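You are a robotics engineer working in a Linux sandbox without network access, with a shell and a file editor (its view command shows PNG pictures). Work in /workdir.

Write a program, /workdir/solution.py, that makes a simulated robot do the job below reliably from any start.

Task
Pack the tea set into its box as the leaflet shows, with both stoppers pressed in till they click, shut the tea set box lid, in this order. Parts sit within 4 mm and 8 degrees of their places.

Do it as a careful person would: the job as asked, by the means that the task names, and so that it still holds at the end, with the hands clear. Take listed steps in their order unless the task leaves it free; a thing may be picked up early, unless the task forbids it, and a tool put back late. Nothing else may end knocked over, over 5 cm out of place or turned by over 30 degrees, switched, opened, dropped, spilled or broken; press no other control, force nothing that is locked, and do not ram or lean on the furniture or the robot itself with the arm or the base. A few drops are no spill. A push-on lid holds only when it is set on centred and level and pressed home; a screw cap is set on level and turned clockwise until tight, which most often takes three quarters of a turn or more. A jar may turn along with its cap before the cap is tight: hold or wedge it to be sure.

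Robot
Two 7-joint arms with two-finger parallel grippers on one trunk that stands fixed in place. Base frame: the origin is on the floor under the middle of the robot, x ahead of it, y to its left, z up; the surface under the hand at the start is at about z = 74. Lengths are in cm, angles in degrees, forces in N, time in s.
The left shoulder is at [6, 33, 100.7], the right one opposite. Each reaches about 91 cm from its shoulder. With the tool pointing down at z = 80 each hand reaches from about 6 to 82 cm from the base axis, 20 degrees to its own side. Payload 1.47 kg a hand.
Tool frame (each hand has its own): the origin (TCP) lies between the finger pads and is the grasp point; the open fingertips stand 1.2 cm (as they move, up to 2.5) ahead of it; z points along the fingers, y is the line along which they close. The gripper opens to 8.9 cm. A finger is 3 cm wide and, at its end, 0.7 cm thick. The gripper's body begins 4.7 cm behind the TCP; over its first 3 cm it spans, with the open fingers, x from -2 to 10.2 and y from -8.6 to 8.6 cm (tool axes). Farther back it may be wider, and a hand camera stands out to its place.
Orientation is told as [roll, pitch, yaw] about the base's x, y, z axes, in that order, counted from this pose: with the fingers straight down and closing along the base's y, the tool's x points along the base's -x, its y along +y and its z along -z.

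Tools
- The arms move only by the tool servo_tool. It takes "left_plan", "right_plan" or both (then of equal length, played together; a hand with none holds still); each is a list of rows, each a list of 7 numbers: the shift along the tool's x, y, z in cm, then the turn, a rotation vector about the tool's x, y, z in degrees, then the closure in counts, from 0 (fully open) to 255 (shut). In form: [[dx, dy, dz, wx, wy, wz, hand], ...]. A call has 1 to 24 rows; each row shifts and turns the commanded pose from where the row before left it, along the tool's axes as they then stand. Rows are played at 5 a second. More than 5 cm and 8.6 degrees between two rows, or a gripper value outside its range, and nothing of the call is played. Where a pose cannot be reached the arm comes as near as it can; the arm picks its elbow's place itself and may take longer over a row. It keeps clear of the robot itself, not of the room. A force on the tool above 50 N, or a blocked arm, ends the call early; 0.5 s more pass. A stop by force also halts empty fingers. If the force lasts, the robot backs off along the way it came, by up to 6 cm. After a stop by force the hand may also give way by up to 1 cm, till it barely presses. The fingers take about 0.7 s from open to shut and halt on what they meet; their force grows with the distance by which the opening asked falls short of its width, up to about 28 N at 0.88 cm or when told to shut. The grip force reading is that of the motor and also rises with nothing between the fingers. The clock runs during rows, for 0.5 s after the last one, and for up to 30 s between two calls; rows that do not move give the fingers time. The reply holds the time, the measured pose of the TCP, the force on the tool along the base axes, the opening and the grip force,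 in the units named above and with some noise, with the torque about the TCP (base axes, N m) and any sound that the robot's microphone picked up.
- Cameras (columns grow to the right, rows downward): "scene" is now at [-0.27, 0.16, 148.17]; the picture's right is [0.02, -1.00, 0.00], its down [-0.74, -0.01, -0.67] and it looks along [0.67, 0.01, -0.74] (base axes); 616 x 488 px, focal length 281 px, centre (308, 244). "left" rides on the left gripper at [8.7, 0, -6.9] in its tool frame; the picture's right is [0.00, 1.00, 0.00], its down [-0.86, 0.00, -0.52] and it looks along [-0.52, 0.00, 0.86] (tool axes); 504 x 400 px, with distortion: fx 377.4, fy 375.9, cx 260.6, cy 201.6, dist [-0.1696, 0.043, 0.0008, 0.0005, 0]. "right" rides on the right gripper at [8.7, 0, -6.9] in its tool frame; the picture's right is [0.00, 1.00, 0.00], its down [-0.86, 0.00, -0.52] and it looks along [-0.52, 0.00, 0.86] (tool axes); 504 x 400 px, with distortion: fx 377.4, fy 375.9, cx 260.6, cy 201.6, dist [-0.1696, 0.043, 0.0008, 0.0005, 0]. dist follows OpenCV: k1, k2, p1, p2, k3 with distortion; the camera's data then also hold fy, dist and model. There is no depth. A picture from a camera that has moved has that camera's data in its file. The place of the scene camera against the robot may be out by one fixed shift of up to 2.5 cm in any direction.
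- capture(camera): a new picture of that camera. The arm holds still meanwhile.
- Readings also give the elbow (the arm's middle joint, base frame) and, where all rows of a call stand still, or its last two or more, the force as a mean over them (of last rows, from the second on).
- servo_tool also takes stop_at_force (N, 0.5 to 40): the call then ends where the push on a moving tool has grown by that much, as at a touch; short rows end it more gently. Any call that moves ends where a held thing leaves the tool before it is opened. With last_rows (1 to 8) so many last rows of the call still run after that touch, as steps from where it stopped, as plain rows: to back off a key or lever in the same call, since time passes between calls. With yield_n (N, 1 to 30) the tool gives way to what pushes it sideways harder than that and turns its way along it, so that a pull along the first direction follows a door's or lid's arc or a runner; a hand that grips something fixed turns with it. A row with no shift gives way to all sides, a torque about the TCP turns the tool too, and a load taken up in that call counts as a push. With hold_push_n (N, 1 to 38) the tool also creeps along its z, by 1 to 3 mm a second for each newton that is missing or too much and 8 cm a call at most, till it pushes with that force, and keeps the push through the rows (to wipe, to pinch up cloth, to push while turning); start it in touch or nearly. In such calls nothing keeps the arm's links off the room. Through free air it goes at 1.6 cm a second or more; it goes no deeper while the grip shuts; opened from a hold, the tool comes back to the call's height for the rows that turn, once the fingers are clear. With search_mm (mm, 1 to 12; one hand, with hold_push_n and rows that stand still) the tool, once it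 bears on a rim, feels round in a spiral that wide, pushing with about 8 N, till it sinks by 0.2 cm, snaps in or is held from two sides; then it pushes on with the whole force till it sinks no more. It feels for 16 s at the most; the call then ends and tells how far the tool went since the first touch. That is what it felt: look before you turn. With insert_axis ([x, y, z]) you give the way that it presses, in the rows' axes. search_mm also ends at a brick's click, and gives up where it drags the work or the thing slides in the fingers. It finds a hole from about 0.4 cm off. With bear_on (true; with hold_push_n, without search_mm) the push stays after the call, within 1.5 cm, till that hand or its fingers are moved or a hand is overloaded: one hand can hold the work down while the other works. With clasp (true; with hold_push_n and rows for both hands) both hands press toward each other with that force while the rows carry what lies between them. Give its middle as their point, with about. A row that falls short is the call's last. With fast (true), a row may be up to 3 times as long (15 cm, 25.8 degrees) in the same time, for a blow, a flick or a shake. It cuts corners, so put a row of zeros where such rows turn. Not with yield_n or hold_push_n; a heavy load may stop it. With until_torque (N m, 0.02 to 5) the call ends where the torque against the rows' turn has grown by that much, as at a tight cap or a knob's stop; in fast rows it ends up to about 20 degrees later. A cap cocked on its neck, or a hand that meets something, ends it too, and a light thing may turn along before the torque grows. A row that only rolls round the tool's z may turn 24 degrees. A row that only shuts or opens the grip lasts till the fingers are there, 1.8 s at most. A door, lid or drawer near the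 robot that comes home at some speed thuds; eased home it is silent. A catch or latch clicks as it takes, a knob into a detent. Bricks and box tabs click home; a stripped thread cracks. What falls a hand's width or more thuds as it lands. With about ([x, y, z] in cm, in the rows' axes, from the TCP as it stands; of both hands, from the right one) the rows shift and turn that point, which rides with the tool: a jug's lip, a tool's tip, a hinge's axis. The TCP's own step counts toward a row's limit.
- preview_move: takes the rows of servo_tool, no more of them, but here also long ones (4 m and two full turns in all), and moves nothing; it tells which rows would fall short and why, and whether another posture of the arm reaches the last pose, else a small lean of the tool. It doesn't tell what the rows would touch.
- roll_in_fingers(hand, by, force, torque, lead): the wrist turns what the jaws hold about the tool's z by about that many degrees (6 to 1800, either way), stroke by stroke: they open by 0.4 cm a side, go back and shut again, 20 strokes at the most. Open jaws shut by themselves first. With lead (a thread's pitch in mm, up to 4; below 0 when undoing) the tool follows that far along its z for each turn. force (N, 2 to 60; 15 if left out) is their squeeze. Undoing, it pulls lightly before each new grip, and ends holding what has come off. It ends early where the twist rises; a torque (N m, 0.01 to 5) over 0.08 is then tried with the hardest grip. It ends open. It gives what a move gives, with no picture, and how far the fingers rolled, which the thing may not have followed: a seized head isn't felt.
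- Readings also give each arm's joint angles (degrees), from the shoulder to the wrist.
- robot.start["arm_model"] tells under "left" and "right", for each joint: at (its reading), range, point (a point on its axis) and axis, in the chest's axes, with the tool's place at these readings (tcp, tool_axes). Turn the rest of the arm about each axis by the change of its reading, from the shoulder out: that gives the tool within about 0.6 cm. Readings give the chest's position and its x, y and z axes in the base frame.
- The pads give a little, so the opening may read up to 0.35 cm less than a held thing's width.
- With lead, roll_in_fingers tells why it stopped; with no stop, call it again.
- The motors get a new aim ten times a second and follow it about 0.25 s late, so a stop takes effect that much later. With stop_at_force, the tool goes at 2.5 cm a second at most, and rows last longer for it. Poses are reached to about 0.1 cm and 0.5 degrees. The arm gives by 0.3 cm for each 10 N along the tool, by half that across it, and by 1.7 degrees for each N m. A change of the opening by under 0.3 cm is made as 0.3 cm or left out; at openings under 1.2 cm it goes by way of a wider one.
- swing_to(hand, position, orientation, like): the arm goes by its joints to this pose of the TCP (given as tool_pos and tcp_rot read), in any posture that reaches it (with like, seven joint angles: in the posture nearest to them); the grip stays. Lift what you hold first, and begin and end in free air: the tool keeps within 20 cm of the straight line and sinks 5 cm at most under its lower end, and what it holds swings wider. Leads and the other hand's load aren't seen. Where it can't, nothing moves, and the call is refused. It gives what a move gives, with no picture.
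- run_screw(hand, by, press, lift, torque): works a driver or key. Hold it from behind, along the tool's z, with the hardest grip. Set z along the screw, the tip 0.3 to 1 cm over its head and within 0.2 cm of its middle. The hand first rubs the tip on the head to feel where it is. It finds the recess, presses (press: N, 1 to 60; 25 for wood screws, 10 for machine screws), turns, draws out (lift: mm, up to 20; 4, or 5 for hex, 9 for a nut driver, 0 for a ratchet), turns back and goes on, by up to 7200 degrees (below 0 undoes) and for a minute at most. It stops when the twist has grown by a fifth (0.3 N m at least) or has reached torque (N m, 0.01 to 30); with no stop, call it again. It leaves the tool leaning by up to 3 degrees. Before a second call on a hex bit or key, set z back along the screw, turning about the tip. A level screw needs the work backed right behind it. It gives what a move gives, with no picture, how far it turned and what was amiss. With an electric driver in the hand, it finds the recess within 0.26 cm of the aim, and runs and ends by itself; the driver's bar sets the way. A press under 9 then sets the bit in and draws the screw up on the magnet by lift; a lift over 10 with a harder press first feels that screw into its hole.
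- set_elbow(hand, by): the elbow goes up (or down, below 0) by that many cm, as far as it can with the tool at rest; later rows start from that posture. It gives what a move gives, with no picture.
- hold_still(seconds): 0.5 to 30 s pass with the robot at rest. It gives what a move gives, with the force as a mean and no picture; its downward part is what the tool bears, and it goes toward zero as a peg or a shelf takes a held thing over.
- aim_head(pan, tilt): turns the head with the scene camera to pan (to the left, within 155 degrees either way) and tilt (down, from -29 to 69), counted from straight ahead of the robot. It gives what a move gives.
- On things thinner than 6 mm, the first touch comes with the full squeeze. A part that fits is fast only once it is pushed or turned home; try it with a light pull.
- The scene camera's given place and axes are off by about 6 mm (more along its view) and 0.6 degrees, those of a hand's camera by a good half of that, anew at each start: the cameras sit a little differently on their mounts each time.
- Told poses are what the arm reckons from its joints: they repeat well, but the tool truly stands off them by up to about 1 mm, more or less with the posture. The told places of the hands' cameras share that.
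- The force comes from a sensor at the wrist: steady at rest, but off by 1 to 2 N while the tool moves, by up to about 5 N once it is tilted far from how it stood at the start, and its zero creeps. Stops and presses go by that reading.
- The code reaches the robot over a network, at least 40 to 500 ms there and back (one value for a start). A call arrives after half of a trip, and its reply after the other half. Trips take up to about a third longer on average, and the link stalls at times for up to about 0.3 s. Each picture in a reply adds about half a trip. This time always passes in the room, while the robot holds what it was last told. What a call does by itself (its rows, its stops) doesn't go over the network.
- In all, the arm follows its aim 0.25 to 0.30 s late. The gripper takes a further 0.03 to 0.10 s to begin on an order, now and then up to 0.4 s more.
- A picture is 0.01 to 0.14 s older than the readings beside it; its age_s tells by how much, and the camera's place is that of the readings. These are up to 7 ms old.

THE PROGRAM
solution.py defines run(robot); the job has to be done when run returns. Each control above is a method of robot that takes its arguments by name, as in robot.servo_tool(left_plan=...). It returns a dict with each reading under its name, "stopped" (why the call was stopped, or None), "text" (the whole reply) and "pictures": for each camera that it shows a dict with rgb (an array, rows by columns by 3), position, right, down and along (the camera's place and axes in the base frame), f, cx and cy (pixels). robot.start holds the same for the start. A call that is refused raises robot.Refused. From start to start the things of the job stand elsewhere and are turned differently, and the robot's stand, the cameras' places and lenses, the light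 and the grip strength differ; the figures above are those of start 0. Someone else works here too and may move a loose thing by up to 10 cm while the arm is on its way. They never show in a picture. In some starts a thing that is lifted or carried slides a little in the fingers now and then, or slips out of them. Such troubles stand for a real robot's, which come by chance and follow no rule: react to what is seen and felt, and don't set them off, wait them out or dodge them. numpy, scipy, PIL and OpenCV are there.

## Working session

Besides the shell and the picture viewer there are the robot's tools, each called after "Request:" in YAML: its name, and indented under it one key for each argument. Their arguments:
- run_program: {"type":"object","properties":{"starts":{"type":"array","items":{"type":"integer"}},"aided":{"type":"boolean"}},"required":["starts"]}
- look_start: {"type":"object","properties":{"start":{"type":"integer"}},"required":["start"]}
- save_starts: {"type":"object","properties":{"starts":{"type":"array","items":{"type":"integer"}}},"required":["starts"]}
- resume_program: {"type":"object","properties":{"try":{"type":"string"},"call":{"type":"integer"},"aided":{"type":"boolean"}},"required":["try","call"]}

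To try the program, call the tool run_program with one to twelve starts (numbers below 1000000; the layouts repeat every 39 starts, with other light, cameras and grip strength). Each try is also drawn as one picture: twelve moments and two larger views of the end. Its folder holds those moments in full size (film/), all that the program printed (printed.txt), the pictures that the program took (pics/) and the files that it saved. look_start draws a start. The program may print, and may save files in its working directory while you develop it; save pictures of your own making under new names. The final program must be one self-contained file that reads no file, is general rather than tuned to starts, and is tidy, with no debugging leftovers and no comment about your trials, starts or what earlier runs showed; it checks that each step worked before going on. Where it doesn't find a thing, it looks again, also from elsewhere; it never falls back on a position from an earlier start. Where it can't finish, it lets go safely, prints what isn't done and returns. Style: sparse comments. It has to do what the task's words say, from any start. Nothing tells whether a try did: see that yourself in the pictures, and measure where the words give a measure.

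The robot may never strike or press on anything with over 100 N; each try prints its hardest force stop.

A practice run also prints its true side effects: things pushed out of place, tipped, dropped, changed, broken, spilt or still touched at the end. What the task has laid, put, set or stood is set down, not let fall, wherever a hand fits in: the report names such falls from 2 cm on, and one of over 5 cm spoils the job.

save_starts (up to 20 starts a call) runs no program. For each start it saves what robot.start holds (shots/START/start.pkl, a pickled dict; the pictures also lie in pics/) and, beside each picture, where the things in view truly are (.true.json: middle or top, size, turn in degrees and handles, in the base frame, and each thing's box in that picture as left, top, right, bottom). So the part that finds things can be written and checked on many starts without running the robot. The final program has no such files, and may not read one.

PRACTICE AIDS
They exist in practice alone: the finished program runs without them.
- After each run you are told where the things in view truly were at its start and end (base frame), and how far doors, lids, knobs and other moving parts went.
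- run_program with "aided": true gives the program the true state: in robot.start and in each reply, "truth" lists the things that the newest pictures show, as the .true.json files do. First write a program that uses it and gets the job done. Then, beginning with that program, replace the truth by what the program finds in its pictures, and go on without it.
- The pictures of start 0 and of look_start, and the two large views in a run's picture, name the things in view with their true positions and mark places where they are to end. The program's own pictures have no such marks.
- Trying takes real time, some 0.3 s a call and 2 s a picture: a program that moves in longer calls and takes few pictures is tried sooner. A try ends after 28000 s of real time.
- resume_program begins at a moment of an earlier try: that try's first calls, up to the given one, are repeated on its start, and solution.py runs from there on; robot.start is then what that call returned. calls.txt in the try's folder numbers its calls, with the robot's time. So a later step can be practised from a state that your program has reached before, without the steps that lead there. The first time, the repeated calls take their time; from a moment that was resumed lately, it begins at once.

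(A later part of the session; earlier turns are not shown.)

```bash
cd /workdir/dev; sh tr.sh 047_start7 310 324 200; echo; sh tr.sh 047_start8 366 398 200; echo;  sh tr.sh 047_start53 284 335 160
```

```text
310 485 l take>align>line 2 [33.35 -6.23 81.46] [0.3 47.9 -164.8] F [0.3 0.6 0.4] o 6.24 0.1 
311 488 l pack>take>line 8 [33.33 -6.28 78.39] [0.2 47.9 -164.8] F [0.5 0.3 0.5] o 6.24 0.2 
312 489 l pack>take>grip 1 [33.33 -6.3 78.42] [0.2 47.9 -164.8] F [0.6 0.1 1.1] o 5.05 24.6 
313 490 l pack>take>line 6 [33.35 -6.25 82.39] [0.2 47.9 -164.8] F [0.5 0.3 0.1] o 5.05 25.4 
314 491 l carry>go>swing 0 [29.81 -7.22 85.79] [0.3 47.8 -164.7] F [0.6 0. 0.3] o 5.05 24.5 
315 494 l carry>go>swing 24 [31.98 -12.22 86.73] [-0.1 47.3 -168.3] F [0.3 0.3 0.3] o 5.05 24.7 
316 495 l carry>go>swing 6 [31.96 -12.21 86.74] [-0.1 47.3 -168.3] F [0.3 0.3 0.3] o 5.05 24.6 
!! Setback: the left hand did not arrive: None
317 496 l recover>go>swing 0 [32.36 -6.49 83.41] [0. 47.9 -165.] F [0.6 0.7 0.] o 5.05 24.8 
318 497 l recover>go>swing 0 [33.33 -6.27 82.4] [-0.1 47.9 -165.1] F [0.4 0.3 0.] o 5.05 24.5 
319 499 l recover>set_down>line 4 [33.36 -6.14 79.93] [0. 47.9 -165.] F [0.4 0.2 0.1] o 5.05 24.3 
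320 501 l recover>set_down>line 7 [33.33 -6.18 78.44] [0. 47.9 -165.] F [0.2 0.3 -0.1] o 5.05 24.7 
321 502 l release>let_go>grip 1 [33.33 -6.18 78.45] [0. 47.9 -165.] F [0.3 0.2 0.2] o 6.21 0.1 
322 503 l release>let_go>line 5 [33.34 -6.15 82.46] [0. 47.9 -165.] F [0.5 0.6 0.6] o 6.21 0.0 
323 PIC 66 left set_down>look>look
 ## note missing | extra 
324 505 l travel>go>swing 0 [33.44 -6.13 82.45] [0. 47.9 -165.] F [0.5 0.5 0.6] o 6.21 0.0 

366 569 r put>align>line 4 [64.24 -7.71 82.32] [-0.3 11.6 -158.1] F [-0.7 -0.1 0.3] o 5.08 24.2 
367 572 r put>feel_down>line 9 [64.28 -7.71 80.56] [-0.3 11.6 -158.1] F [-0.6 -0.2 0.4] o 5.08 24.1 
 ## feel_down (None, (0.01))
368 573 r put>press_home>line 2 [64.37 -7.75 80.42] [-0.3 11.6 -158.1] F [-0.1 -0.3 1.1] o 5.08 24.3 STOP row 2 (right hand): the force on the tool changed by as much as was asked; the 
369 574 r release>let_go>grip 1 [64.36 -7.75 80.4] [-0.3 11.6 -158.1] F [-0.7 -0.1 0.7] o 6.23 0.1 
370 575 r release>let_go>line 5 [64.34 -7.74 84.5] [0.2 11.6 -158.] F [-0.8 -0.3 0.3] o 6.23 0.1 
371 PIC 68 right sits_well>look>look
 settle box agree 0.94 d [0.13 -0.23 0.] rot [0. 0. -0.15]
 measure cup agree 0.70 d [0.08 0.04 -0.03] rot [-1.43 -1.88 -0.]
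 ## sits_well ('cup', True, ([0.08, 0.04, -0.03, -1.43, -1.88, 0.]), ('true', [-0.05, 0.01, 0.03], 'yaw', 0, 'tilt', 0, 'box', [0.03, 0.17]))
372 578 r travel>go>swing 0 [33.25 -4.65 88.13] [0. 9.2 -141.9] F [-0.6 -0.1 0.5] o 6.23 0.1 
373 580 r travel>go>swing 0 [24.09 15.05 83.] [0.2 9.5 -142.] F [-0.6 -0.2 0.7] o 6.23 0.0 
374 581 r travel>go>swing 0 [30.11 16.5 82.27] [-0.3 0.1 -149.9] F [-0.6 0. 0.] o 6.23 0.1 
375 PIC 69 right reach_for>look>look
 judge [('pot lid', 0.35, 1.0, [0.02, 0.18]), ('cup', 0.96, 1.0, [-0.07, 0.07])]
 ## reach_for ('cup', ([30. , 16.55, 74.]), 0, 'right', ([30. , 16.55, 78.21, 30. , 0.]), ([70.63, -7.07, 80.11, 6.86, 0.]), (0.0), ('true', [0.0, -0.05, 0.03], 'yaw', 0, 'tilt', 0, 'box', [0.03, 0.17
376 583 r take>align>line 3 [29.98 16.61 81.19] [0.1 -0.2 -149.9] F [-0.6 0. 0.1] o 6.23 0.0 
377 585 r pack>take>line 7 [30. 16.55 78.21] [0.1 -0.1 -149.9] F [-0.7 0. -0.1] o 6.23 0.1 
378 586 r pack>take>grip 1 [30. 16.56 78.21] [0.1 -0.2 -149.9] F [-0.7 0. -0.1] o 4.03 0.1 
379 587 r pack>take>grip 1 [30. 16.56 78.21] [0.1 -0.1 -149.9] F [-0.7 0. -0.1] o 6.23 0.0 
380 588 r take>give_way>line 5 [29.97 16.57 82.23] [0.1 -0.1 -149.9] F [-0.6 0.1 -0.2] o 6.23 0.1 
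!! Setback: the fingers missed the cup
381 590 r park>go>swing 0 [24.38 18.29 90.22] [0. 5.8 -146.7] F [-0.6 -0.3 0.1] o 6.23 0.2 
382 592 r park>go>swing 0 [27.28 -35.34 108.21] [-0.1 10.2 -168.3] F [-0.6 0.2 0.6] o 6.23 0.1 
383 594 r park>go>swing 0 [28.02 -48.07 112.03] [0. 10. 170.] F [-1. 0. 0.3] o 6.23 0.2 
384 597 l travel>go>swing 0 [41.08 21.53 82.84] [0. 60. 90.1] F [-0.1 1. 1.2] o 6.19 0.0 
385 598 l travel>go>swing 0 [41.02 20.23 82.08] [0.1 59.9 90.2] F [-0.4 1.4 0.8] o 6.19 0.0 
386 PIC 70 left reach_for>look>look
 judge [('cup', 0.95, 0.8, [0.07, -0.01])]
 ## reach_for ('cup', ([41.1 , 19.64, 74.]), 0, 'left', ([41.1 , 20.24, 78.09, -90. , 60.]), ([70.14, -7.43, 79.99, 36.86, 60.]), (0.3), ('true', [-0.1, -0.04, 0.03], 'yaw', 0, 'tilt', 0, 'box', [0.03
387 599 l take>align>line 2 [41.11 20.25 81.07] [0. 59.9 90.2] F [0.1 1.3 0.9] o 6.19 0.0 
388 601 l pack>take>line 7 [41.19 20.25 78.11] [0. 59.9 90.2] F [-0.1 0.7 1.6] o 6.19 0.1 
389 603 l pack>take>grip 1 [41.18 20.26 78.11] [0. 59.9 90.2] F [-0.4 0.9 1.4] o 4.93 27.8 
390 604 l pack>take>line 5 [41.12 20.25 82.08] [0. 59.9 90.2] F [0.1 1.2 0.4] o 4.93 27.1 
391 606 l carry>go>swing 0 [41.13 28.03 86.61] [0.1 60. 90.3] F [-0.3 1.1 0.3] o 4.93 28.0 
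392 611 l carry>go>swing 24 [40.88 29.76 87.28] [30.9 6. 123.] F [-0.7 0.8 -0.1] o 4.93 27.5 
393 618 l carry>go>swing 24 [50.26 31.27 95.21] [-15.8 -11.1 164.3] F [-0.7 0.5 -0.4] o 4.93 28.0 
394 627 l carry>go>swing 24 [60.62 23.63 113.3] [-20.9 48.6 -159.4] F [0. 0.6 -0.8] o 4.93 27.8 
395 631 l carry>go>swing 7 [61.74 20.68 118.28] [0.2 60. -138.9] F [0.4 1. -0.7] o 4.93 27.7 
396 633 l carry>go>swing 0 [70.14 -7.49 84.13] [0.6 60.2 -142.6] F [-0.1 0.6 0.2] o 4.93 27.9 
397 PIC 71 left sight_load>look>look
 sight_load cup agree 0.90 d [-0.09 -0.11 -0.06] rot [-0.1 -1.85 0.]
 <genexpr> cup agree 0.87 d [-0.08 -0.1 0.] rot [-0.04 -0.08 0.]
 <genexpr> cup agree 0.89 d [-0. -0.01 0.01] rot [-0. -0.19 -0.]
398 634 l put>align>line 4 [70.18 -7.25 81.87] [-0.3 59.8 -143.2] F [-0.1 0.7 0.] o 4.93 27.8 

284 472 r pack>take>grip 1 [54. -31.33 77.43] [0. -11.7 89.9] F [0. -0.2 0.3] o 2.99 25.1 
285 474 r pack>take>line 5 [54.02 -31.33 81.41] [-0.1 -11.8 89.9] F [0.3 -0.1 -0.2] o 2.99 25.1 
286 475 r carry>go>swing 0 [54.02 -31.32 82.92] [0. -11.8 89.9] F [0.2 0. -0.2] o 2.99 25.2 
287 477 r carry>go>swing 0 [56.61 -3.11 84.42] [-0.1 -11.7 94.3] F [0. -0.2 -0.2] o 2.99 25.1 
288 478 r carry>go>swing 0 [58.79 13.01 84.18] [0.1 -12. 89.6] F [0.2 0. -0.1] o 2.99 25.1 
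289 PIC 55 right sight_load>look>look
 sight_load scoop agree 0.85 d [-0.11 -0.01 -0.06] rot [0.01 -0.57 0.]
 <genexpr> scoop agree 0.86 d [-0.08 -0.02 -0.02] rot [-0. -0.47 0.06]
 <genexpr> scoop agree 0.84 d [-0. -0. -0.01] rot [0. -0.01 0.08]
 settle box agree 0.99 d [0.02 -0.01 0.02] rot [0. 0. 0.18]
290 481 r put>align>line 4 [58.8 13.01 81.31] [0.2 -12.1 89.6] F [0.2 -0.3 -0.2] o 2.99 25.5 
291 483 r put>feel_down>line 5 [58.82 13.02 80.83] [-0.1 -11.9 89.6] F [0.1 0. 0.1] o 2.99 25.2 STOP row 5 (right hand): the force on the tool changed by as muc
292 484 r put>feel_down>line 2 [58.85 13.04 80.81] [-0.2 -11.7 89.6] F [-0.5 -0.4 2.9] o 2.99 24.8 
 ## feel_down (([-0.14, 0.99, 0.]), (0.34))
293 485 r pack>put>line 5 [58.79 12.97 84.3] [-0.1 -11.9 89.6] F [0. -0.2 -0.4] o 2.99 25.4 
294 PIC 56 right sight_load>look>look
 sight_load scoop agree 0.84 d [-0.02 0.01 -0.06] rot [0. -0.5 0.]
 <genexpr> scoop agree 0.88 d [-0.01 0.02 -0.02] rot [-0.01 -0.28 0.]
 <genexpr> scoop agree 0.89 d [-0.02 0.01 -0.] rot [-0. 0.09 0.]
 settle box agree 0.99 d [0.02 0.01 -0.02] rot [0. 0. 0.]
295 487 r put>align>line 4 [58.79 13.07 81.34] [0. -12.3 89.7] F [0. -0.1 -0.1] o 2.99 24.8 
296 488 r put>feel_down>line 5 [58.8 13.07 80.49] [0. -12.3 89.6] F [0.1 0. -0.2] o 2.99 25.5 
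 ## feel_down (None, (0.02))
297 490 r put>press_home>line 2 [58.79 13.07 80.3] [0. -12.3 89.6] F [0.2 -0.3 -0.1] o 2.99 25.3 
298 491 r release>let_go>grip 1 [58.79 13.06 80.3] [0. -12.3 89.6] F [0.2 -0.2 0.1] o 4.22 0.1 
299 492 r release>let_go>line 5 [58.79 13.06 84.34] [0. -12.3 89.6] F [0.1 -0.1 -0.2] o 4.22 0.1 
300 PIC 57 right sits_well>look>look
 settle box agree 0.98 d [-0.02 0.01 0.01] rot [0. 0. 0.02]
 measure scoop agree 0.98 d [0.12 0.02 -0.01] rot [-0.17 -0.15 -0.23]
301 495 r park>go>swing 0 [40.44 -23.38 102.07] [-0.1 10.1 168.5] F [0. -0.1 -0.2] o 4.22 0.1 
302 497 r park>go>swing 0 [27.98 -47.94 112.02] [0. 9.9 169.9] F [0.3 -0.1 -0.3] o 4.22 0.0 
303 501 l travel>go>swing 0 [58.6 14.41 87.65] [0. 0. -80.] F [0.4 -0.4 0.1] o 2.31 0.0 
304 502 l travel>go>grip 1 [58.59 14.43 87.66] [0.1 0. -80.] F [0.4 -0.5 -0.1] o 8.84 0.1 
305 PIC 58 left close_up>look>look
 settle box agree 0.98 d [0. 0. 0.] rot [0. 0. 0.01]
 settle box agree 1.00 d [0.1 -0.09 -0.] rot [0. 0. 0.01]
 measure scoop agree 0.97 d [-0.01 0.04 -0.04] rot [1.14 -0.56 -0.19]
 ## sits_well ('scoop', True, ([-0.01, 0.04, -0.04, 1.14, -0.56, -0.19]), ('true', [0.1, 0.0, -0.07], 'yaw', 0, 'tilt', 0, 'box', [0.01, 0.17]))
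306 504 l travel>go>grip 1 [58.59 14.43 87.66] [0.1 0. -80.] F [0.5 -0.4 -0.1] o 5.24 0.1 
307 506 l travel>go>swing 0 [56.16 39.24 81.44] [0.1 -0.1 -84.5] F [0.5 -0.6 0.1] o 5.24 0.0 
308 PIC 59 left reach_for>look>look
 judge [('tea pet', 0.85, 1.0, [0.05, 0.11])]
 ## reach_for ('tea pet', ([56.23, 39.36, 74.]), 111, 'left', ([56.23, 39.36, 77.46, 95.69, 0.]), ([59.12, 25.83, 79.67, -15.15, 0.]), (0.3), ('true', [0.01, -0
309 507 l take>align>line 2 [56.18 39.36 80.46] [0. 0.1 -84.4] F [0. -0.5 0.1] o 5.24 0.2 
310 509 l pack>take>line 8 [56.25 39.37 77.43] [0. 0.1 -84.4] F [0.2 -0.5 0.2] o 5.24 0.1 
311 510 l pack>take>grip 1 [56.25 39.37 77.44] [0. 0.1 -84.4] F [0.1 -0.2 0.1] o 3.91 25.0 
312 512 l pack>take>line 6 [56.2 39.34 80.61] [0. 0.1 -84.4] F [0.1 -0.4 -0.1] o 2.89 0.0 STOP row 5 (left hand): the held thing left the tool; the commanded po
!! Setback: lifting the tea pet was stopped: STOP row 5 (left hand): the held thing left the tool; the commanded pose is now the measured one
313 514 l recover>seek>line 6 [56.21 39.31 85.64] [0. 0.1 -84.4] F [0.3 -0.6 -0.1] o 2.89 0.0 
314 515 l travel>go>swing 0 [56.7 35.57 97.01] [0.1 31. -82.7] F [0.3 -0.1 0.2] o 2.89 0.1 
315 516 l travel>go>grip 1 [56.69 35.54 97.03] [0.1 31. -82.8] F [0.3 0.1 0.3] o 8.84 0.1 
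316 PIC 60 left close_up>look>look
317 518 l travel>go>swing 0 [56.14 35.38 86.56] [-0.1 31.2 -85.5] F [0.2 0.2 -0.3] o 8.84 0.1 
318 PIC 61 left close_up>look>look
319 520 l travel>go>swing 0 [55.52 41.41 87.07] [-0.1 -0.3 -81.9] F [0.3 -0.6 -0.2] o 8.84 0.1 
320 PIC 62 left close_up>look>look
321 522 l travel>go>swing 0 [57.63 40.49 87.1] [-0.1 -0.2 -144.5] F [0.2 -0.4 0.1] o 8.87 0.1 
322 PIC 63 left close_up>look>look
 ## any_way_up tea pet True match 1.08 lean 0 dir 0 [55.83 39.21 75.22]
 ## note missing | extra 
 ## seek ('tea pet', ([56.2 , 39.33, 77.17]), [('clay tea pet', [55.9, 39.4, 75.4], 0)])
323 524 l travel>go>grip 1 [57.62 40.48 87.09] [-0.1 -0.2 -144.4] F [0.1 -0.4 -0.1] o 5.17 0.1 
324 525 l travel>go>swing 0 [55.82 39.18 81.42] [0.1 0.1 -146.2] F [0.3 -0.6 -0.4] o 5.17 0.1 
325 PIC 64 left reach_for>look>look
 judge [('tea pet', 0.82, 1.0, [-0.0, 0.04])]
 ## reach_for ('tea pet', ([55.78, 39.23, 74.]), 20, 'left', ([55.78, 39.23, 77.46, 34.87, 0.]), ([59.12, 25.83, 79.67, 14.85, 0.]), (0.3), ('true', [0.18, 0.12
326 527 l take>align>line 2 [55.75 39.21 80.48] [0.1 0.1 -145.2] F [0.3 -0.5 0.1] o 5.17 0.0 
327 529 l pack>take>line 8 [55.73 39.21 77.47] [0.1 0.1 -145.2] F [0.1 -0.5 0.1] o 5.17 0.1 
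328 530 l pack>take>grip 1 [55.74 39.2 77.49] [0.1 0.1 -145.2] F [0.1 -0.6 0.4] o 3.88 22.0 
329 532 l pack>take>line 5 [55.74 39.24 81.49] [0.1 0.1 -145.2] F [0.1 -0.6 -0.5] o 3.88 21.5 
330 533 l carry>go>swing 0 [57.38 36.37 82.75] [0.1 0. -152.2] F [0.3 -0.2 -0.6] o 3.88 22.2 
331 534 l carry>go>swing 0 [59.14 25.71 83.65] [0. 0. -165.] F [0.3 -0.3 0.] o 3.88 22.3 
332 PIC 65 left sight_load>look>look
 sight_load tea pet agree 0.96 d [-0.02 -0.03 0.02] rot [-0.09 1.57 0.]
 <genexpr> tea pet agree 0.94 d [-0.01 -0.02 0.05] rot [-0.11 -0.06 1.08]
 <genexpr> tea pet agree 0.89 d [0.01 0.01 0.02] rot [-0.13 0.21 0.01]
 settle box agree 0.97 d [-0.07 -0.03 0.01] rot [0. 0. 0.02]
333 535 l put>align>line 4 [59.1 25.9 81.22] [0. 0. -166.1] F [0.5 -0.6 -0.3] o 3.88 22.2 
334 537 l put>feel_down>line 5 [59.11 25.89 80.33] [0. 0. -166.1] F [-0.1 -0.4 -0.4] o 3.88 21.8 
 ## feel_down (None, (0.01))
335 538 l put>press_home>line 3 [59.1 25.91 80.] [0. 0. -166.1] F [-0.4 -0.5 -0.4] o 3.88 22.0 STOP row 3 (left hand): the force on the tool changed by as much 
```

```bash
cd /workdir/dev; ./py st1.py 044 045 046 047 2>&1 | tail -40; grep -h "sits_well ('pitcher'" ../runs/04[4-7]*/trace.txt | cut -c1-200; grep -h "reach_for ('pitcher'" ../runs/04[4-7]*/trace.txt | sed 's/.*true/true/' | cut -c1-100
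```

```text
white caddy    n 24 true mean [-0.01  0.03 -0.01  0.    0.  ] sd [0.08 0.09 0.04 0.   0.  ] max [0.2  0.21 0.14 0.   0.  ] | meas z 0.05+-0.02 tilt max 0.9
black caddy    n 24 true mean [ 0.   -0.01 -0.01  0.    0.  ] sd [0.08 0.07 0.03 0.   0.  ] max [0.15 0.14 0.07 0.   0.  ] | meas z -0.04+-0.04 tilt max 1.9
pitcher        n 23 true mean [-0.   -0.01 -0.03 -0.04  0.  ] sd [0.06 0.08 0.05 2.73 0.  ] max [0.14 0.14 0.16 9.   0.  ] | meas z 0.07+-0.04 tilt max 1.3
pot            n 23 true mean [ 0.11 -0.01  0.03  0.17  0.  ] sd [0.08 0.08 0.03 1.34 0.  ] max [0.25 0.15 0.09 4.   0.  ] | meas z 0.06+-0.03 tilt max 2.0
strainer       n 22 true mean [ 0.02  0.04 -0.03  0.    0.  ] sd [0.12 0.11 0.04 0.   0.  ] max [0.25 0.22 0.15 0.   0.  ] | meas z 0.01+-0.05 tilt max 2.1
pot lid        n 22 true mean [ 0.09  0.02 -0.02  0.68  0.  ] sd [0.09 0.11 0.04 1.14 0.  ] max [0.29 0.3  0.08 3.   0.  ] | meas z 0.06+-0.05 tilt max 3.0
lid rest       n 22 true mean [ 0.02 -0.   -0.01  0.    0.  ] sd [0.07 0.08 0.05 0.   0.  ] max [0.12 0.15 0.17 0.   0.  ] | meas z -0.04+-0.01 tilt max 0.5
scoop          n 23 true mean [ 0.01  0.   -0.03 -0.13  0.39] sd [0.08 0.07 0.13 0.54 1.01] max [0.31 0.2  0.34 1.   3.  ] | meas z 0.02+-0.05 tilt max 1.7
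tea pet        n 22 true mean [0.03 0.04 0.15 0.41 0.32] sd [0.06 0.07 0.03 0.98 1.46] max [0.12 0.14 0.26 3.   7.  ] | meas z -0.03+-0.03 tilt max 1.1
cup            n132 true mean [0.01 0.02 0.02 0.   0.04] sd [0.08 0.08 0.03 0.   0.23] max [0.24 0.22 0.13 0.   2.  ] | meas z 0.11+-0.05 tilt max 2.4
black stopper  n  6 true mean [ 0.04  0.01 -0.03  0.    0.  ] sd [0.1  0.12 0.03 0.   0.  ] max [0.19 0.23 0.08 0.   0.  ] | meas z -0.16+-0.02 tilt max 1.6
  ## sits_well ('pitcher', True, array([ 0.07, -0.08, -0.01, -0.92, -0.89, -0.93]), ('true', [0.06, -0.13, -0.16], 'yaw', 0, 'tilt', 0, 'box', [0.22, 0.24]))
  ## sits_well ('pitcher', True, array([-0.02, -0.05,  0.02, -0.31, -0.35, -0.5 ]), ('true', [-0.01, 0.01, -0.11], 'yaw', 0, 'tilt', 0, 'box', [-0.06, 0.07]))
  ## sits_well ('pitcher', True, array([-0.01,  0.01,  0.04, -0.88,  0.91, -0.94]), ('true', [0.06, 0.14, -0.02], 'yaw', -1, 'tilt', 0, 'box', [-0.02, -0.11]))
  ## sits_well ('pitcher', True, array([-0.  ,  0.06,  0.11,  0.37,  0.15, -3.2 ]), ('true', [-0.02, 0.02, 0.01], 'yaw', -4, 'tilt', 0, 'box', [-0.03, -0.03]))
  ## sits_well ('pitcher', True, array([-0.08,  0.08,  0.13, -0.03, -0.16,  0.83]), ('true', [-0.14, 0.04, -0.03], 'yaw', 1, 'tilt', 0, 'box', [0.08, 0.13]))
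  ## sits_well ('pitcher', True, array([-0.  ,  0.  ,  0.08, -0.21, -0.35, -1.43]), ('true', [0.02, -0.06, -0.02], 'yaw', -1, 'tilt', 0, 'box', [0.01, -0.1]))
  ## sits_well ('pitcher', True, array([ 0.09,  0.01,  0.08,  0.47, -0.97, -0.  ]), ('true', [0.0, -0.07, -0.04], 'yaw', 0, 'tilt', 0, 'box', [0.15, -0.02]))
  ## sits_well ('pitcher', True, array([ 0.06, -0.01,  0.06, -0.04, -0.55, -0.  ]), ('true', [0.02, -0.02, -0.04], 'yaw', -1, 'tilt', 0, 'box', [0.01, -0.04]))
  ## sits_well ('pitcher', True, array([-0.02,  0.03,  0.12, -0.3 ,  0.22,  0.  ]), ('true', [0.13, 0.07, 0.02], 'yaw', 0, 'tilt', 0, 'box', [0.17, 0.09]))
  ## sits_well ('pitcher', True, array([-0.06, -0.09,  0.07,  0.26, -0.31,  2.87]), ('true', [-0.07, -0.13, -0.06], 'yaw', 3, 'tilt', 0, 'box', [-0.02, -0.07]))
  ## sits_well ('pitcher', True, array([-0.04, -0.04,  0.08, -0.44, -0.54, -1.03]), ('true', [-0.05, -0.05, -0.06], 'yaw', -2, 'tilt', 0, 'box', [0.07, 0.05]))
  ## sits_well ('pitcher', False, array([ 0.06,  0.02,  0.11, -0.3 , -0.54, -9.43]), ('true', [-0.05, -0.05, 0.02], 'yaw', -9, 'tilt', 0, 'box', [0.06, -0.05]))
  ## sits_well ('pitcher', True, array([ 0.1 ,  0.02,  0.09, -0.31, -0.66, -0.  ]), ('true', [0.07, 0.09, -0.04], 'yaw', 1, 'tilt', 0, 'box', [0.05, 0.02]))
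  ## sits_well ('pitcher', True, array([-0.09, -0.06,  0.02, -0.32, -0.31, -0.2 ]), ('true', [-0.1, -0.1, -0.02], 'yaw', 0, 'tilt', 0, 'box', [-0.02, 0.08]))
  ## sits_well ('pitcher', True, array([-0.02, -0.09,  0.08, -0.  ,  0.17,  0.  ]), ('true', [0.03, -0.13, -0.06], 'yaw', 3, 'tilt', 0, 'box', [0.02, 0.01]))
  ## sits_well ('pitcher', True, array([ 0.04,  0.03,  0.05, -0.62, -0.27,  1.45]), ('true', [-0.12, 0.12, -0.01], 'yaw', 6, 'tilt', 0, 'box', [-0.11, -0.15]))
  ## sits_well ('pitcher', True, array([ 0.01, -0.13,  0.07, -0.13, -0.33, -1.44]), ('true', [0.01, -0.1, -0.07], 'yaw', -2, 'tilt', 0, 'box', [-0.02, 0.2]))
  ## sits_well ('pitcher', True, array([ 0.04,  0.04,  0.1 , -0.43, -0.63,  0.26]), ('true', [0.02, 0.08, 0.06], 'yaw', 2, 'tilt', 0, 'box', [0.05, 0.04]))
  ## sits_well ('pitcher', True, array([ 0.06,  0.03,  0.12, -0.15, -0.3 , -0.48]), ('true', [0.01, 0.1, -0.04], 'yaw', 0, 'tilt', 0, 'box', [-0.12, -0.14]))
  ## sits_well ('pitcher', True, array([ 0.  ,  0.01, -0.01, -0.47, -0.29,  0.27]), ('true', [-0.01, 0.01, -0.08], 'yaw', 1, 'tilt', 0, 'box', [-0.02, 0.07]))
  ## sits_well ('pitcher', True, array([ 0.11, -0.08, -0.01, -0.46, -1.17, -0.07]), ('true', [-0.0, 0.0, 0.0], 'yaw', 1, 'tilt', 0, 'box', [0.14, -0.1]))
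  ## sits_well ('pitcher', True, array([-0.01, -0.  ,  0.11,  0.42,  0.15, -0.3 ]), ('true', [0.06, -0.1, -0.02], 'yaw', 0, 'tilt', 0, 'box', [-0.04, 0.12]))
  ## sits_well ('pitcher', True, array([ 0.08, -0.  ,  0.14,  0.37, -0.47, -0.27]), ('true', [0.01, -0.07, 0.0], 'yaw', 1, 'tilt', 0, 'box', [0.07, -0.03]))
true', [0.0, -0.24, -0.03], 'yaw', -1, 'tilt', 0, 'box', [0.19, 0.16]))
true', [0.06, -0.03, -0.03], 'yaw', 0, 'tilt', 0, 'box', [0.11, 0.14]))
true', [0.06, -0.05, -0.03], 'yaw', -1, 'tilt', 0, 'box', [-0.04, 0.04]))
true', [-0.01, -0.05, -0.03], 'yaw', -2, 'tilt', 0, 'box', [0.21, -0.06]))
true', [0.05, 0.06, -0.03], 'yaw', 0, 'tilt', 0, 'box', [0.04, 0.09]))
true', [0.1, -0.07, -0.03], 'yaw', 0, 'tilt', 0, 'box', [0.11, 0.12]))
true', [-0.11, -0.05, -0.03], 'yaw', -1, 'tilt', 0, 'box', [0.01, 0.11]))
true', [-0.1, 0.04, -0.03], 'yaw', 0, 'tilt', 0, 'box', [0.09, 0.1]))
true', [0.05, 0.15, -0.03], 'yaw', 0, 'tilt', 0, 'box', [0.03, 0.11]))
true', [0.03, -0.03, -0.03], 'yaw', 1, 'tilt', 0, 'box', [0.17, -0.08]))
true', [-0.02, -0.02, -0.03], 'yaw', -2, 'tilt', 0, 'box', [0.04, 0.06]))
true', [0.06, 0.03, -0.03], 'yaw', -10, 'tilt', 0, 'box', [-0.03, 0.0]))
true', [-0.12, 0.04, 0.02], 'yaw', 1, 'tilt', 0, 'box', [0.1, -0.02]))
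true', [0.1, -0.08, -1.55], 'yaw', -95, 'tilt', 0, 'box', [0.08, -0.07]))
true', [0.0, 0.04, -0.03], 'yaw', 0, 'tilt', 0, 'box', [0.05, 0.01]))
true', [0.02, -0.01, -0.03], 'yaw', 1, 'tilt', 0, 'box', [0.15, 0.16]))
true', [-0.02, 0.02, -0.03], 'yaw', 2, 'tilt', 0, 'box', [0.26, -0.19]))
true', [-0.0, -0.09, -0.03], 'yaw', 4, 'tilt', 0, 'box', [-0.04, 0.13]))
true', [0.08, 0.12, -0.03], 'yaw', -3, 'tilt', 0, 'box', [-0.04, -0.07]))
true', [0.04, 0.07, -0.03], 'yaw', -2, 'tilt', 0, 'box', [-0.06, 0.08]))
true', [-0.01, 0.03, -0.03], 'yaw', -1, 'tilt', 0, 'box', [0.01, -0.13]))
true', [0.04, -0.01, -0.03], 'yaw', 0, 'tilt', 0, 'box', [0.08, 0.18]))
true', [-0.04, 0.01, -0.03], 'yaw', -1, 'tilt', 0, 'box', [-0.03, -0.13]))
true', [0.07, 0.04, -0.03], 'yaw', 0, 'tilt', 0, 'box', [-0.1, 0.04]))
true', [0.04, 0.03, -0.03], 'yaw', 1, 'tilt', 0, 'box', [-0.05, -0.03]))
```

```bash
cd /workdir; sed -n 135,354p src/a_models.py
```

```text
def cuboid(T, x, y, z):
    """A convex solid as six planes (normal, offset)."""
    normals = np.r_[T[:3, :3].T, -T[:3, :3].T]
    return np.c_[normals, normals @ T[:3, 3] + [x[1], y[1], z[1], -x[0], -y[0], -z[0]]]


# ---------------------------------------------------------------- the things

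# Ranges of hue, saturation and brightness (in logs of the channels' ratios), counted from the table's.
ANY = (-999, 999)
GLARE, MIRRORED_BOX = (ANY, (0, 0.13), (0.15, 9)), ((110, 190), (0.1, 0.7), (-1.3, -0.45))
COLOURS = {
    'celadon': [((0, 56), (0.1, 0.4), ANY)],
    'orange': [((124, 152), (0.42, 1.4), ANY)],
    'clay': [((143, 167), (0.14, 0.45), (-1.3, -0.1))],
    'bamboo': [((110, 128), (0.33, 0.78), ANY)],
    'white': [((70, 140), (0.035, 0.17), (-0.25, 9)), GLARE],
    'black': [(ANY, (0, 0.13), (-9, -0.25)), MIRRORED_BOX],
    'gloss': [(ANY, (0, 0.3), (-1.25, -0.3)), MIRRORED_BOX],
    'glare': [GLARE],
    'mesh': [(ANY, (0, 0.11), (-0.5, 9))],
    'leaf': [((50, 115), (0.15, 0.7), ANY), GLARE],
    'shade': [(ANY, ANY, (-9, -0.2))],
    'hollow': [(ANY, (0, 0.15), (-9, -0.85))],
}
NO_EDGES = np.zeros((0, 2, 3))


@dataclass(eq=False)
class Kind:
    name: str
    colour: str
    profile: list               # (radius, height) from the foot up
    width: float                # between the pads
    tips: float                 # height of the fingertips over the foot
    contact: float              # height at which the pads bear
    heart: tuple                # (radius, height, colour) of a telling patch on top
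    rings: list = ()            # (radius, height) of edges inside the silhouette
    marks: np.ndarray = None    # edges that show how it is turned
    period: int = 0             # turn after which it looks the same, 0 if round
    askew: dict = None          # the cost of each allowed heading of the grip against its x axis
    lobes: list = ()            # (x, radius, foot, top) of what stands out from the body
    cloud: np.ndarray = None
    tubes: list = ()

    def __post_init__(self):
        self.r, self.z = np.array(self.profile, float).T
        self.radius, self.height = self.r.max(), self.z.max()
        self.askew = self.askew or dict.fromkeys(range(0, 360, 15), 0)
        self.round, self.belly = self.cloud is None, self.z[self.r == self.radius].max()
        self.body = np.vstack([circle(r, z, 56) for r, z in self.profile]) if self.round else self.cloud
        # The upright walls of the black glaze mirror the table, so only what lies above them shows.
        self.cloud = self.body[self.body[:, 2] >= self.belly * (self.colour == 'black')]
        self.patch = ('hollow', self.height) if self.heart[2] == 'hollow' else (self.colour, self.cloud[:, 2].mean())
        self.inner = np.concatenate([NO_EDGES] + [outline(circle(r, z)) for r, z in self.rings])
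        self.marks = NO_EDGES if self.marks is None else self.marks
        self.columns = np.array([(0, self.radius, 0, self.height), *self.lobes])
        self.hull = np.vstack([circle(r, z, 8, (x, 0)) for x, r, *ends in self.columns for z in ends] + [(0, 0, 0)])
        self.extent = np.abs(self.hull[:, 0]).max()


def pot_tubes():
    """Middle line and radius of the handle and of the spout."""
    a = np.linspace(60, 275, 24)
    handle = np.c_[-4.1 + 1.23 * cos(a), 0 * a, 2.88 + 1.32 * sin(a), 0 * a + 0.42]
    return [handle, np.linspace((3.45, 0, 3.75, 0.78), (3.95, 0, 4.45, 0.36), 5)]


def pitcher_marks():
    """The outer and the inner edge of the rim, with the lip."""
    a = np.arange(-180, 180, 4)
    lip = np.exp(-(a / 18)**2)
    return np.r_[outline(np.c_[-(2.6 + 0.51 * lip) * cos(a), -(2.6 + 0.51 * lip) * sin(a), 0 * a + 5.15]),
                 outline(np.c_[-2.25 * cos(a), -2.25 * sin(a), 5.11 - 0.79 * lip][::-1])]


def pet_marks():
    corners = [(1.42, 0, 2.7), (0.8, 0.46, 2.75), (0.54, 0.54, 2.75), (0.46, 0.8, 2.75)]
    return outline(np.vstack([apply(frame(turn=a), corners) for a in range(0, 360, 90)]), 0.3)


def caddy(colour):
    return Kind(f'{colour} caddy', colour, [(2.0, 0), (2.67, 0.67), (2.77, 1.0), (2.77, 3.3), (2.73, 3.56),
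                                            (2.0, 4.5), (2.0, 5.0)], 5.45, 2.7, 3.1,
                (1.3, 5.0, 'hollow' if colour == 'black' else 'shade'), [(1.66, 5.0)])


def stopper(colour):
    return Kind(f'{colour} stopper', colour, [(1.3, 0), (1.55, 0.8), (2.05, 0.82), (2.05, 1.97), (1.98, 2.05),
                                              (1.0, 2.2)], 4.05, 1.05, 1.7,
                (1.0, 2.2, 'gloss' if colour == 'black' else 'glare'))


SIDEWAYS = {a + b: 1.2 * (abs(b) > 30) for a in (0, 180) for b in (-45, -30, 0, 30, 45)}
POT = Kind('pot', 'celadon', [(1.9, 0), (2.95, 0.57), (3.53, 1.59), (3.65, 2.5), (3.45, 3.33), (3.06, 4.0),
                              (2.14, 4.76)], 7.2, 2.3, 2.55, (1.3, 4.54, 'shade'), [(1.7, 4.54)],
           outline(circle(0.21, 4.55, 10, (4.04, 0))), 360, SIDEWAYS, [(-4.75, 1.0, 1.2, 4.6), (3.4, 1.0, 2.0, 4.8)],
           tubes=pot_tubes())
PITCHER = Kind('pitcher', 'celadon', [(2.04, 0), (2.86, 0.97), (2.91, 1.25), (2.91, 2.53), (2.5, 4.2), (2.61, 5.1),
                                      (2.5, 5.25)], 5.2, 4.2, 4.9, (1.5, 5.07, 'shade'), [(2.25, 5.07)],
               pitcher_marks(), 360, SIDEWAYS)
STRAINER = Kind('strainer', 'celadon', [(1.62, 0), (1.98, 0.95), (2.91, 1.14), (2.97, 2.3), (2.8, 2.43)],
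                5.9, 1.2, 2.0, (0.9, 0.94, 'mesh'), [(1.67, 0.94)])
POT_LID = Kind('pot lid', 'celadon', [(1.45, 0), (1.6, 0.65), (2.01, 0.78), (2.02, 0.9), (1.7, 1.2), (0.4, 1.5),
                                      (0.56, 2.15), (0.38, 2.6), (0.1, 2.74)], 1.15, 1.6, 2.15, (1.4, 1.3, 'celadon'), (),
               outline(circle(0.16, 1.33, 8, (1.02, 0))), 360)
CUP = Kind('cup', 'celadon', [(1.3, 0), (2.05, 0.67), (2.26, 1.15), (2.38, 2.4), (2.55, 2.8), (2.45, 2.94)],
           5.05, 1.95, 2.7, (1.0, 1.5, 'celadon'))
PET = Kind('tea pet', 'orange', [(1.36, 0), (1.84, 0.35), (2.0, 0.6), (2.03, 1.3), (1.95, 1.95), (1.83, 2.19),
                                 (1.1, 2.44)], 4.0, 1.05, 1.45, (0.55, 2.75, 'leaf'), (), pet_marks(), 90)
REST = Kind('lid rest', 'clay', [(1.57, 0), (1.66, 0.3), (1.68, 0.6), (1.4, 1.6), (1.58, 2.48), (1.52, 2.58)],
            3.1, 1.4, 2.3, (0.7, 2.6, 'clay'))
SCOOP = Kind('scoop', 'bamboo', [(1.5, 0), (1.5, 1.5)], 3.0, 0.65, 1.25, (0.8, 0.5, 'bamboo'),
             period=180, askew={0: 0, 180: 0}, lobes=[(x, 1.7, 0, 1.5) for x in (-4.4, -2.2, 2.2, 4.4)],
             cloud=np.array([(x, 1.5 * cos(a), 1.5 - 1.5 * sin(a)) for x in (-5.5, 5.5) for a in range(0, 181, 15)]))
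WHITE_CADDY, BLACK_CADDY = caddy('white'), caddy('black')
STOPPERS = WHITE_STOPPER, BLACK_STOPPER = stopper('white'), stopper('black')
# Leans at which a part that has fallen may come to rest, besides upright and upside down.
SIDE_RESTS = {WHITE_CADDY: [90], BLACK_CADDY: [90], PITCHER: [96], REST: [92], PET: [98], POT_LID: [134],
              WHITE_STOPPER: [47, 90], BLACK_STOPPER: [47, 90]}
FAINT = {BLACK_CADDY: 1.35, BLACK_STOPPER: 1.12, POT: 1.15}    # makes up for edges that hardly show

# The box: origin on the table under its middle, y toward the hinge.
HALF_X, HALF_Y, RIM, FOAM = 18.2, 11.2, 3.7, 3.38
LID_DEPTH, LID_WALL, LID_OPEN = 4.5, 0.45, 108
LEAFLET = np.array([(-21, -9.65, 0), (21, -9.65, 0), (21, 5.7, 26.5), (-21, 5.7, 26.5)])     # its printed face


@dataclass(eq=False)
class Seat:
    kind: Kind
    at: tuple                   # of the part's foot, in the box or on its host
    radius: float = 0           # of the pocket
    host: Kind = None


SEATS = [Seat(WHITE_CADDY, (13.7, 6, 0.8), 2.865), Seat(BLACK_CADDY, (-13.7, 6, 0.8), 2.865),
         Seat(PITCHER, (6.1, 6, 0.8), 3.03), Seat(POT, (-3, 6, 0.8), 3.785),
         Seat(WHITE_STOPPER, (0, 0, 4.2), host=WHITE_CADDY), Seat(BLACK_STOPPER, (0, 0, 4.2), host=BLACK_CADDY),
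         Seat(STRAINER, (0, 0, 4.2), host=PITCHER), Seat(POT_LID, (0, 0, 3.85), host=POT),
         Seat(REST, (12, -0.9, 2.2), 1.82), Seat(SCOOP, (0.5, -1.3, 2.8)), Seat(PET, (-12, -0.9, 2.2), 2.16),
         *[Seat(CUP, (5.85 * (i - 2.5), -7.1, 1.9), 2.48) for i in range(6)]]
KINDS = list(dict.fromkeys(seat.kind for seat in SEATS))


def box_edges():
    pockets = np.concatenate([outline(circle(s.radius, FOAM, 40, s.at)) for s in SEATS if s.radius])
    slot = (np.abs(pockets[:, 0, 0] + 3) < 4) & (np.abs(pockets[:, 0, 1] - 6) < 1.5)
    return np.r_[pockets[~slot], outline(rectangle(-5.14, 6.14, -2.94, 0.34, FOAM), 0.4),
                 outline([(-6.9, 7.05, FOAM), (-9.1, 7.05, FOAM), (-9.1, 4.95, FOAM), (-6.9, 4.95, FOAM)], 0.4, False)]


BOX_EDGES = box_edges()
WALL_EDGES = outline(rectangle(0.4 - HALF_X, HALF_X - 0.4, 0.4 - HALF_Y, HALF_Y - 0.4, FOAM)[::-1], 1.0)
LID_EDGES = np.concatenate([outline([(-HALF_X, 2 * HALF_Y, z), (HALF_X, 2 * HALF_Y, z)], 0.6, False) for z in (0, LID_DEPTH)])


def lid_frame(box, angle):
    """Origin on the hinge, y away from it along the lid, z out through the lid's top."""
    return box @ frame((0, HALF_Y, RIM), (-angle, 0, 0)) @ frame(turn=180)


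@dataclass
class Handle:
    """A place at which the lid can be pinched, along its hinge."""
    point: tuple
    width: float
    places: tuple               # where across the pad the point may lie
    follows: bool               # whether the hand should turn with the lid, or let it pivot in the fingers

    @property
    def gape(self):
        return self.width + 1.6


TAB = Handle((0, 23.55, 0.3), 3.2, (-1.2, -0.95, -0.5, 0, 0.5, 0.95), False)
LID_SIDES = [Handle((x * (HALF_X - LID_WALL / 2), y, 0.9), LID_WALL, (0,), True) for x in (1, -1) for y in (9, 12, 15, 19)]


@dataclass(eq=False)
class Part:
    kind: Kind
    pose: np.ndarray
    votes: dict = field(default_factory=dict)
    trust: float = 0            # how sure it is that it stands there
    weight: float = 0           # how well its place was seen
    turn_weight: float = 0      # how well its turn was seen
    seat: Seat = None

    @property
    def sure(self):
        return self.trust > 0.5 or self.seat is not None

    @property
    def turn_seen(self):
        return self.turn_weight > 2.7 or not len(self.kind.marks)

    @property
    def at(self):
        return self.pose[:3, 3]

    @property
    def toppled(self):
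        return lean_of(self.pose) > 12

    @property
    def width(self):
        return 2 * self.kind.radius if self.toppled else self.kind.width

    @property
    def gape(self):
        return min(self.width + LEEWAY, OPEN)

    def columns(self):
        """The room that it takes up, as upright cylinders (middle of the top, radius)."""
        if not self.toppled:
            return [(apply(self.pose, (x, 0, top)), r) for x, r, _, top in self.kind.columns]
        points = apply(self.pose, self.kind.body)
        top = np.r_[points[:, :2].mean(0), points[:, 2].max()]
        return [(top, norm((points - top)[:, :2]).max())]
```

```bash
cd /workdir; grep -n "def turn_of" -A32 src/c_vision.py; grep -n "def update" -A28 src/e_world.py; cat dev/pics.py; cat dev/cturn.py | head -40
```

```text
213:def turn_of(view, kind, pose):
214-    """The pose turned so that the part's marks lie on edges, and how clear a match that is."""
215-    turns, reach = np.arange(0, kind.period, 2.0), max(1.2, 0.08 * float(view.scale(pose[:3, 3])))
216-
217-    def match(turned):
218-        marks = marks_of(view, kind, turned)
219-        pixels, normals = on_screen(view, marks, turned)
220-        shown = view.shows(apply(turned, marks[:, 0]))
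221-        if kind is POT_LID:
222-            around = np.sort(view.sample(pixels + 1.5 * reach * normals)[:, 2])
223-            return np.nan_to_num(around[1] - view.sample(pixels.mean(0))[2]) * shown.all()
224-        return (crispness(view, pixels, normals, reach, 0.2) - 0.15) @ shown / 30
225-
226-    score = ndimage.gaussian_filter1d([match(pose @ frame(turn=a)) for a in turns], 1, mode='wrap')
227-    best = score.argmax()
228-    rival = score[np.abs(wrap(turns - turns[best], kind.period)) > 20].max()
229-    pose = fit_part([view], kind, pose @ frame(turn=turns[best]), (0.1, 0.1, 0.05, 1, 1, 3), (0.15, 0.1), True)[0]
230-    return pose, float(score[best] - rival)
231-
232-
233-def coloured(tone, colour, table):
234-    """Which samples have this colour, given the brightness of the table around them."""
235-    measures = bearing(tone) % 360, norm(tone[..., :2]), tone[..., 2] - table
236-    return np.any([np.all([(low <= value) & (value < high) for value, (low, high) in zip(measures, ranges)], 0)
237-                   for ranges in COLOURS[colour]], 0)
238-
239-
240-def likeness(view, kind, pose):
241-    """How much the picture looks like this kind at this pose, and the share of its outline in view."""
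242-    edges = silhouette(view, kind, pose)
243-    pixels, normals = on_screen(view, edges, pose)
244-    shown = view.shows(apply(pose, edges[:, 0]))
245-    if shown.sum() < 12:
151:    def update(self, part, view, sightings):
152-        weight = max(one.shown for one in sightings)**2 * float(view.scale(part.at))
153-        for one in sightings:
154-            part.votes[one.kind] = part.votes.get(one.kind, 0) + one.score * weight**2
155-        kind = max(part.votes, key=part.votes.get)
156-        pose, score = next(((one.pose, one.score) for one in sightings if one.kind is kind), (None, 0))
157-        if pose is None:
158-            part.trust -= 0.25
159-            return
160-        if kind is not part.kind or norm(pose[:3, 3] - part.at) > 1.0:
161-            part.kind, part.trust, part.weight, part.turn_weight = kind, 0, 0, 0
162-        part.trust = min(part.trust + score - 0.3, 1.5)
163-        if weight > 0.8 * part.weight:
164-            part.pose, part.weight = frame(pose[:3, 3], yaw_of(pose if kind is SCOOP else part.pose)), weight
165-        if len(kind.marks):
166-            turned, clarity = turn_of(view, kind, pose)
167-            if clarity * weight > part.turn_weight:
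168-                part.pose, part.turn_weight = frame(part.at, yaw_of(turned)), clarity * weight
169-
170-    def strays(self, views, kind):
171-        """Places where the pictures show the colour of this kind, but no known part."""
172-        points = [pose[:3, 3] for view in views for floor, there in ((TABLE, self.on_table), (TABLE + FOAM, self.in_box))
173-                  for other, pose in blobs(view, floor)
174-                  if other.colour == kind.colour and there(pose[:3, 3]) and view.depth(pose[:3, 3]) < 50]
175-        return [point for point in points if not within(point, [part for part in self.parts if part.sure])]
176-
177-    def forget(self, part, radius):
178-        """The part is not where it was: the table around has to be looked at again."""
179-        if part in self.parts:
from load import *
import pickle,glob
def pics(run):
    P=pickle.load(open(glob.glob(f"/workdir/runs/{run}"+("" if "start" in run else "*")+f"/pics.pkl")[0],'rb'))
    for p in P: p['pic']['rgb']=cv2.imdecode(p['pic']['rgb'],1)
    return P
def mkview(p,eye=None):
    v=View(p['pic'],p['balance'] if p['balance'] is not None else (0,0))
    if p['side']!='scene':
        v.mount(p['eye'] if eye is None else eye); b=finger_balls(p['opening']); v.cover_balls(apply(p['tool'],b[:,:3]),b[:,3]+0.4)
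    return v
class Canvas:
    def __init__(s,p,k=2): s.k=k; s.im=cv2.resize(p['pic']['rgb'][...,::-1],None,fx=k,fy=k,interpolation=cv2.INTER_CUBIC)
    def dots(s,px,c,r=1):
        for x in np.reshape(px,(-1,2)):
            if np.isfinite(x).all() and abs(x).max()<3000: cv2.circle(s.im,tuple((((x+0.5)*s.k-0.5)*16).round().astype(int).tolist()),int(r*16),c,-1,cv2.LINE_AA,4)
    def out(s,t=''):
        im=np.ascontiguousarray(s.im[::-1,::-1]); cv2.putText(im,str(t),(5,20),0,0.6,(0,0,255),2); return im
def sheet(ims,cols,f='/workdir/dev/v.png'):
    ims=list(ims)
    while len(ims)%cols: ims.append(np.zeros_like(ims[0]))
    cv2.imwrite(f,np.vstack([np.hstack(ims[i:i+cols]) for i in range(0,len(ims),cols)]))
from crop import *
S=pickle.load(open('/tmp/turnset.pkl','rb')); ims=[]
for n in map(int,sys.argv[2:]):
    o=S[n];p=o['p'];p['pic']['rgb']=cv2.imdecode(p['pic']['rgb'],1);ims.append(crop(p,K[o['kind']],o['pose'],half=float(sys.argv[1]),size=300,t='%d %s'%(n,p['who'][-3:][0][:9])))
sheet(ims,5)
```

```bash
cd /workdir/dev; cat > ty1.py <<'EOF'
# pitcher yaw: error against clarity, over all hand pictures of some runs
from pics import *
import sys
rows=[]
for run in sum([sorted(glob.glob('/workdir/runs/%s*/pics.pkl'%r)) for r in sys.argv[1:]],[]):
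    P=pickle.load(open(run,'rb'))
    for i,p in enumerate(P):
        if p['side']=='scene': continue
        t=[t for t in p['truth'] if t['name']=='celadon pitcher']
        if not t or t[0].get('tilt',0)>3: continue
        s=[s for s in p['truth'] if s['name']=='celadon strainer' and norm(np.array(s['centre'][:2])-t[0]['centre'][:2])<1]
        if s: continue
        t=t[0]; c=np.array(t['centre'])
        p['pic']['rgb']=cv2.imdecode(p['pic']['rgb'],1); v=mkview(p)
        if v.depth(c)>24 or v.depth(c)<5 or not v.shows(c[None]+UP*2.6)[0]: continue
        pose=frame(c-UP*2.62,t['yaw'])
        pose,ag=fit_part([v],PITCHER,pose,(0.3,0.3,0.05,1,1,0),(0.5,0.25,0.12))
        tp,cl=turn_of(v,PITCHER,pose)
        rel=wrap(t['yaw']+180-bearing(v.pose[:3,3]-c))
        el=np.degrees(np.arcsin((v.pose[2,3]-c[2]-2.6)/norm(v.pose[:3,3]-c-2.6*UP)))
        rows.append((run.split('/')[-2],i,p['who'][-3:][0],wrap(yaw_of(tp)-t['yaw']),cl*float(v.scale(c)),rel,el,float(v.depth(c)),ag))
rows.sort(key=lambda r:-r[4])
for r in rows: print('%s %d %s err %.1f w %.1f rel %.0f el %.0f d %.0f ag %.2f'%r)
pickle.dump(rows,open('/tmp/ty1.pkl','wb'))
EOF
./py ty1.py 044 045 046 047 > /tmp/ty1.txt; wc -l /tmp/ty1.txt; awk '{e=$5<0?-$5:$5; if (e>2.5 && $7>1.5) print}' /tmp/ty1.txt; ./py -c "
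import pickle,numpy as np
R=pickle.load(open('/tmp/ty1.pkl','rb'))
e=np.array([r[3] for r in R]);w=np.array([r[4] for r in R])
for a,b in ((1,1.8),(1.8,2.7),(2.7,4),(4,6),(6,9),(9,99)):
    m=(w>=a)&(w<b); print(a,b,m.sum(),np.abs(e[m]).max() if m.any() else 0,np.sqrt((e[m]**2).mean()))
"
```

```text
172 /tmp/ty1.txt
047_start10 29 reach_for err -2.6 w 12.0 rel -35 el 46 d 17 ag 0.84
047_start7 29 sight_load err -7.5 w 8.2 rel -31 el 45 d 13 ag 0.80
047_start10 31 sits_well err -4.8 w 7.9 rel -23 el 45 d 17 ag 0.65
046_start4 34 reach_for err 2.7 w 5.6 rel -64 el 58 d 19 ag 0.67
045_start64 27 sight_load err 9.0 w 5.6 rel 29 el 43 d 14 ag 0.75
046_start4 33 close_up err 4.6 w 3.4 rel -87 el 59 d 23 ag 0.65
047_start5 34 sits_well err 11.8 w 3.4 rel 16 el 30 d 19 ag 0.47
045_start65 22 sight_load err -6.5 w 3.3 rel -136 el 32 d 14 ag 0.89
045_start65 23 sight_load err -7.0 w 3.2 rel -136 el 31 d 14 ag 0.86
045_start65 24 sight_load err -5.2 w 2.9 rel -136 el 31 d 14 ag 0.87
047_start10 30 sight_load err -15.6 w 2.3 rel -23 el 32 d 14 ag 0.69
046_start4 20 reach_for err -47.9 w 2.0 rel 137 el 46 d 17 ag 0.92
047_start10 34 sits_well err 15.9 w 1.9 rel 19 el 32 d 19 ag 0.36
045_start42 30 pack err 168.7 w 1.7 rel 142 el 57 d 19 ag 0.47
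045_start54 41 pack err -150.6 w 1.7 rel 179 el 54 d 21 ag 0.71
045_start54 37 sight_load err -60.5 w 1.6 rel -14 el 30 d 19 ag 0.39
046_start6 41 sight_load err 42.6 w 1.6 rel 3 el 30 d 20 ag 0.38
1 1.8 11 169.9322087028496 91.99241394708223
1.8 2.7 20 47.92740030282687 11.846305782254092
2.7 4 51 11.803423812338906 2.5263430012158197
4 6 29 9.040730400751954 2.061274245207545
6 9 22 7.503668470062564 2.2218276783931983
9 99 7 2.613479914766941 1.238458866179579
```

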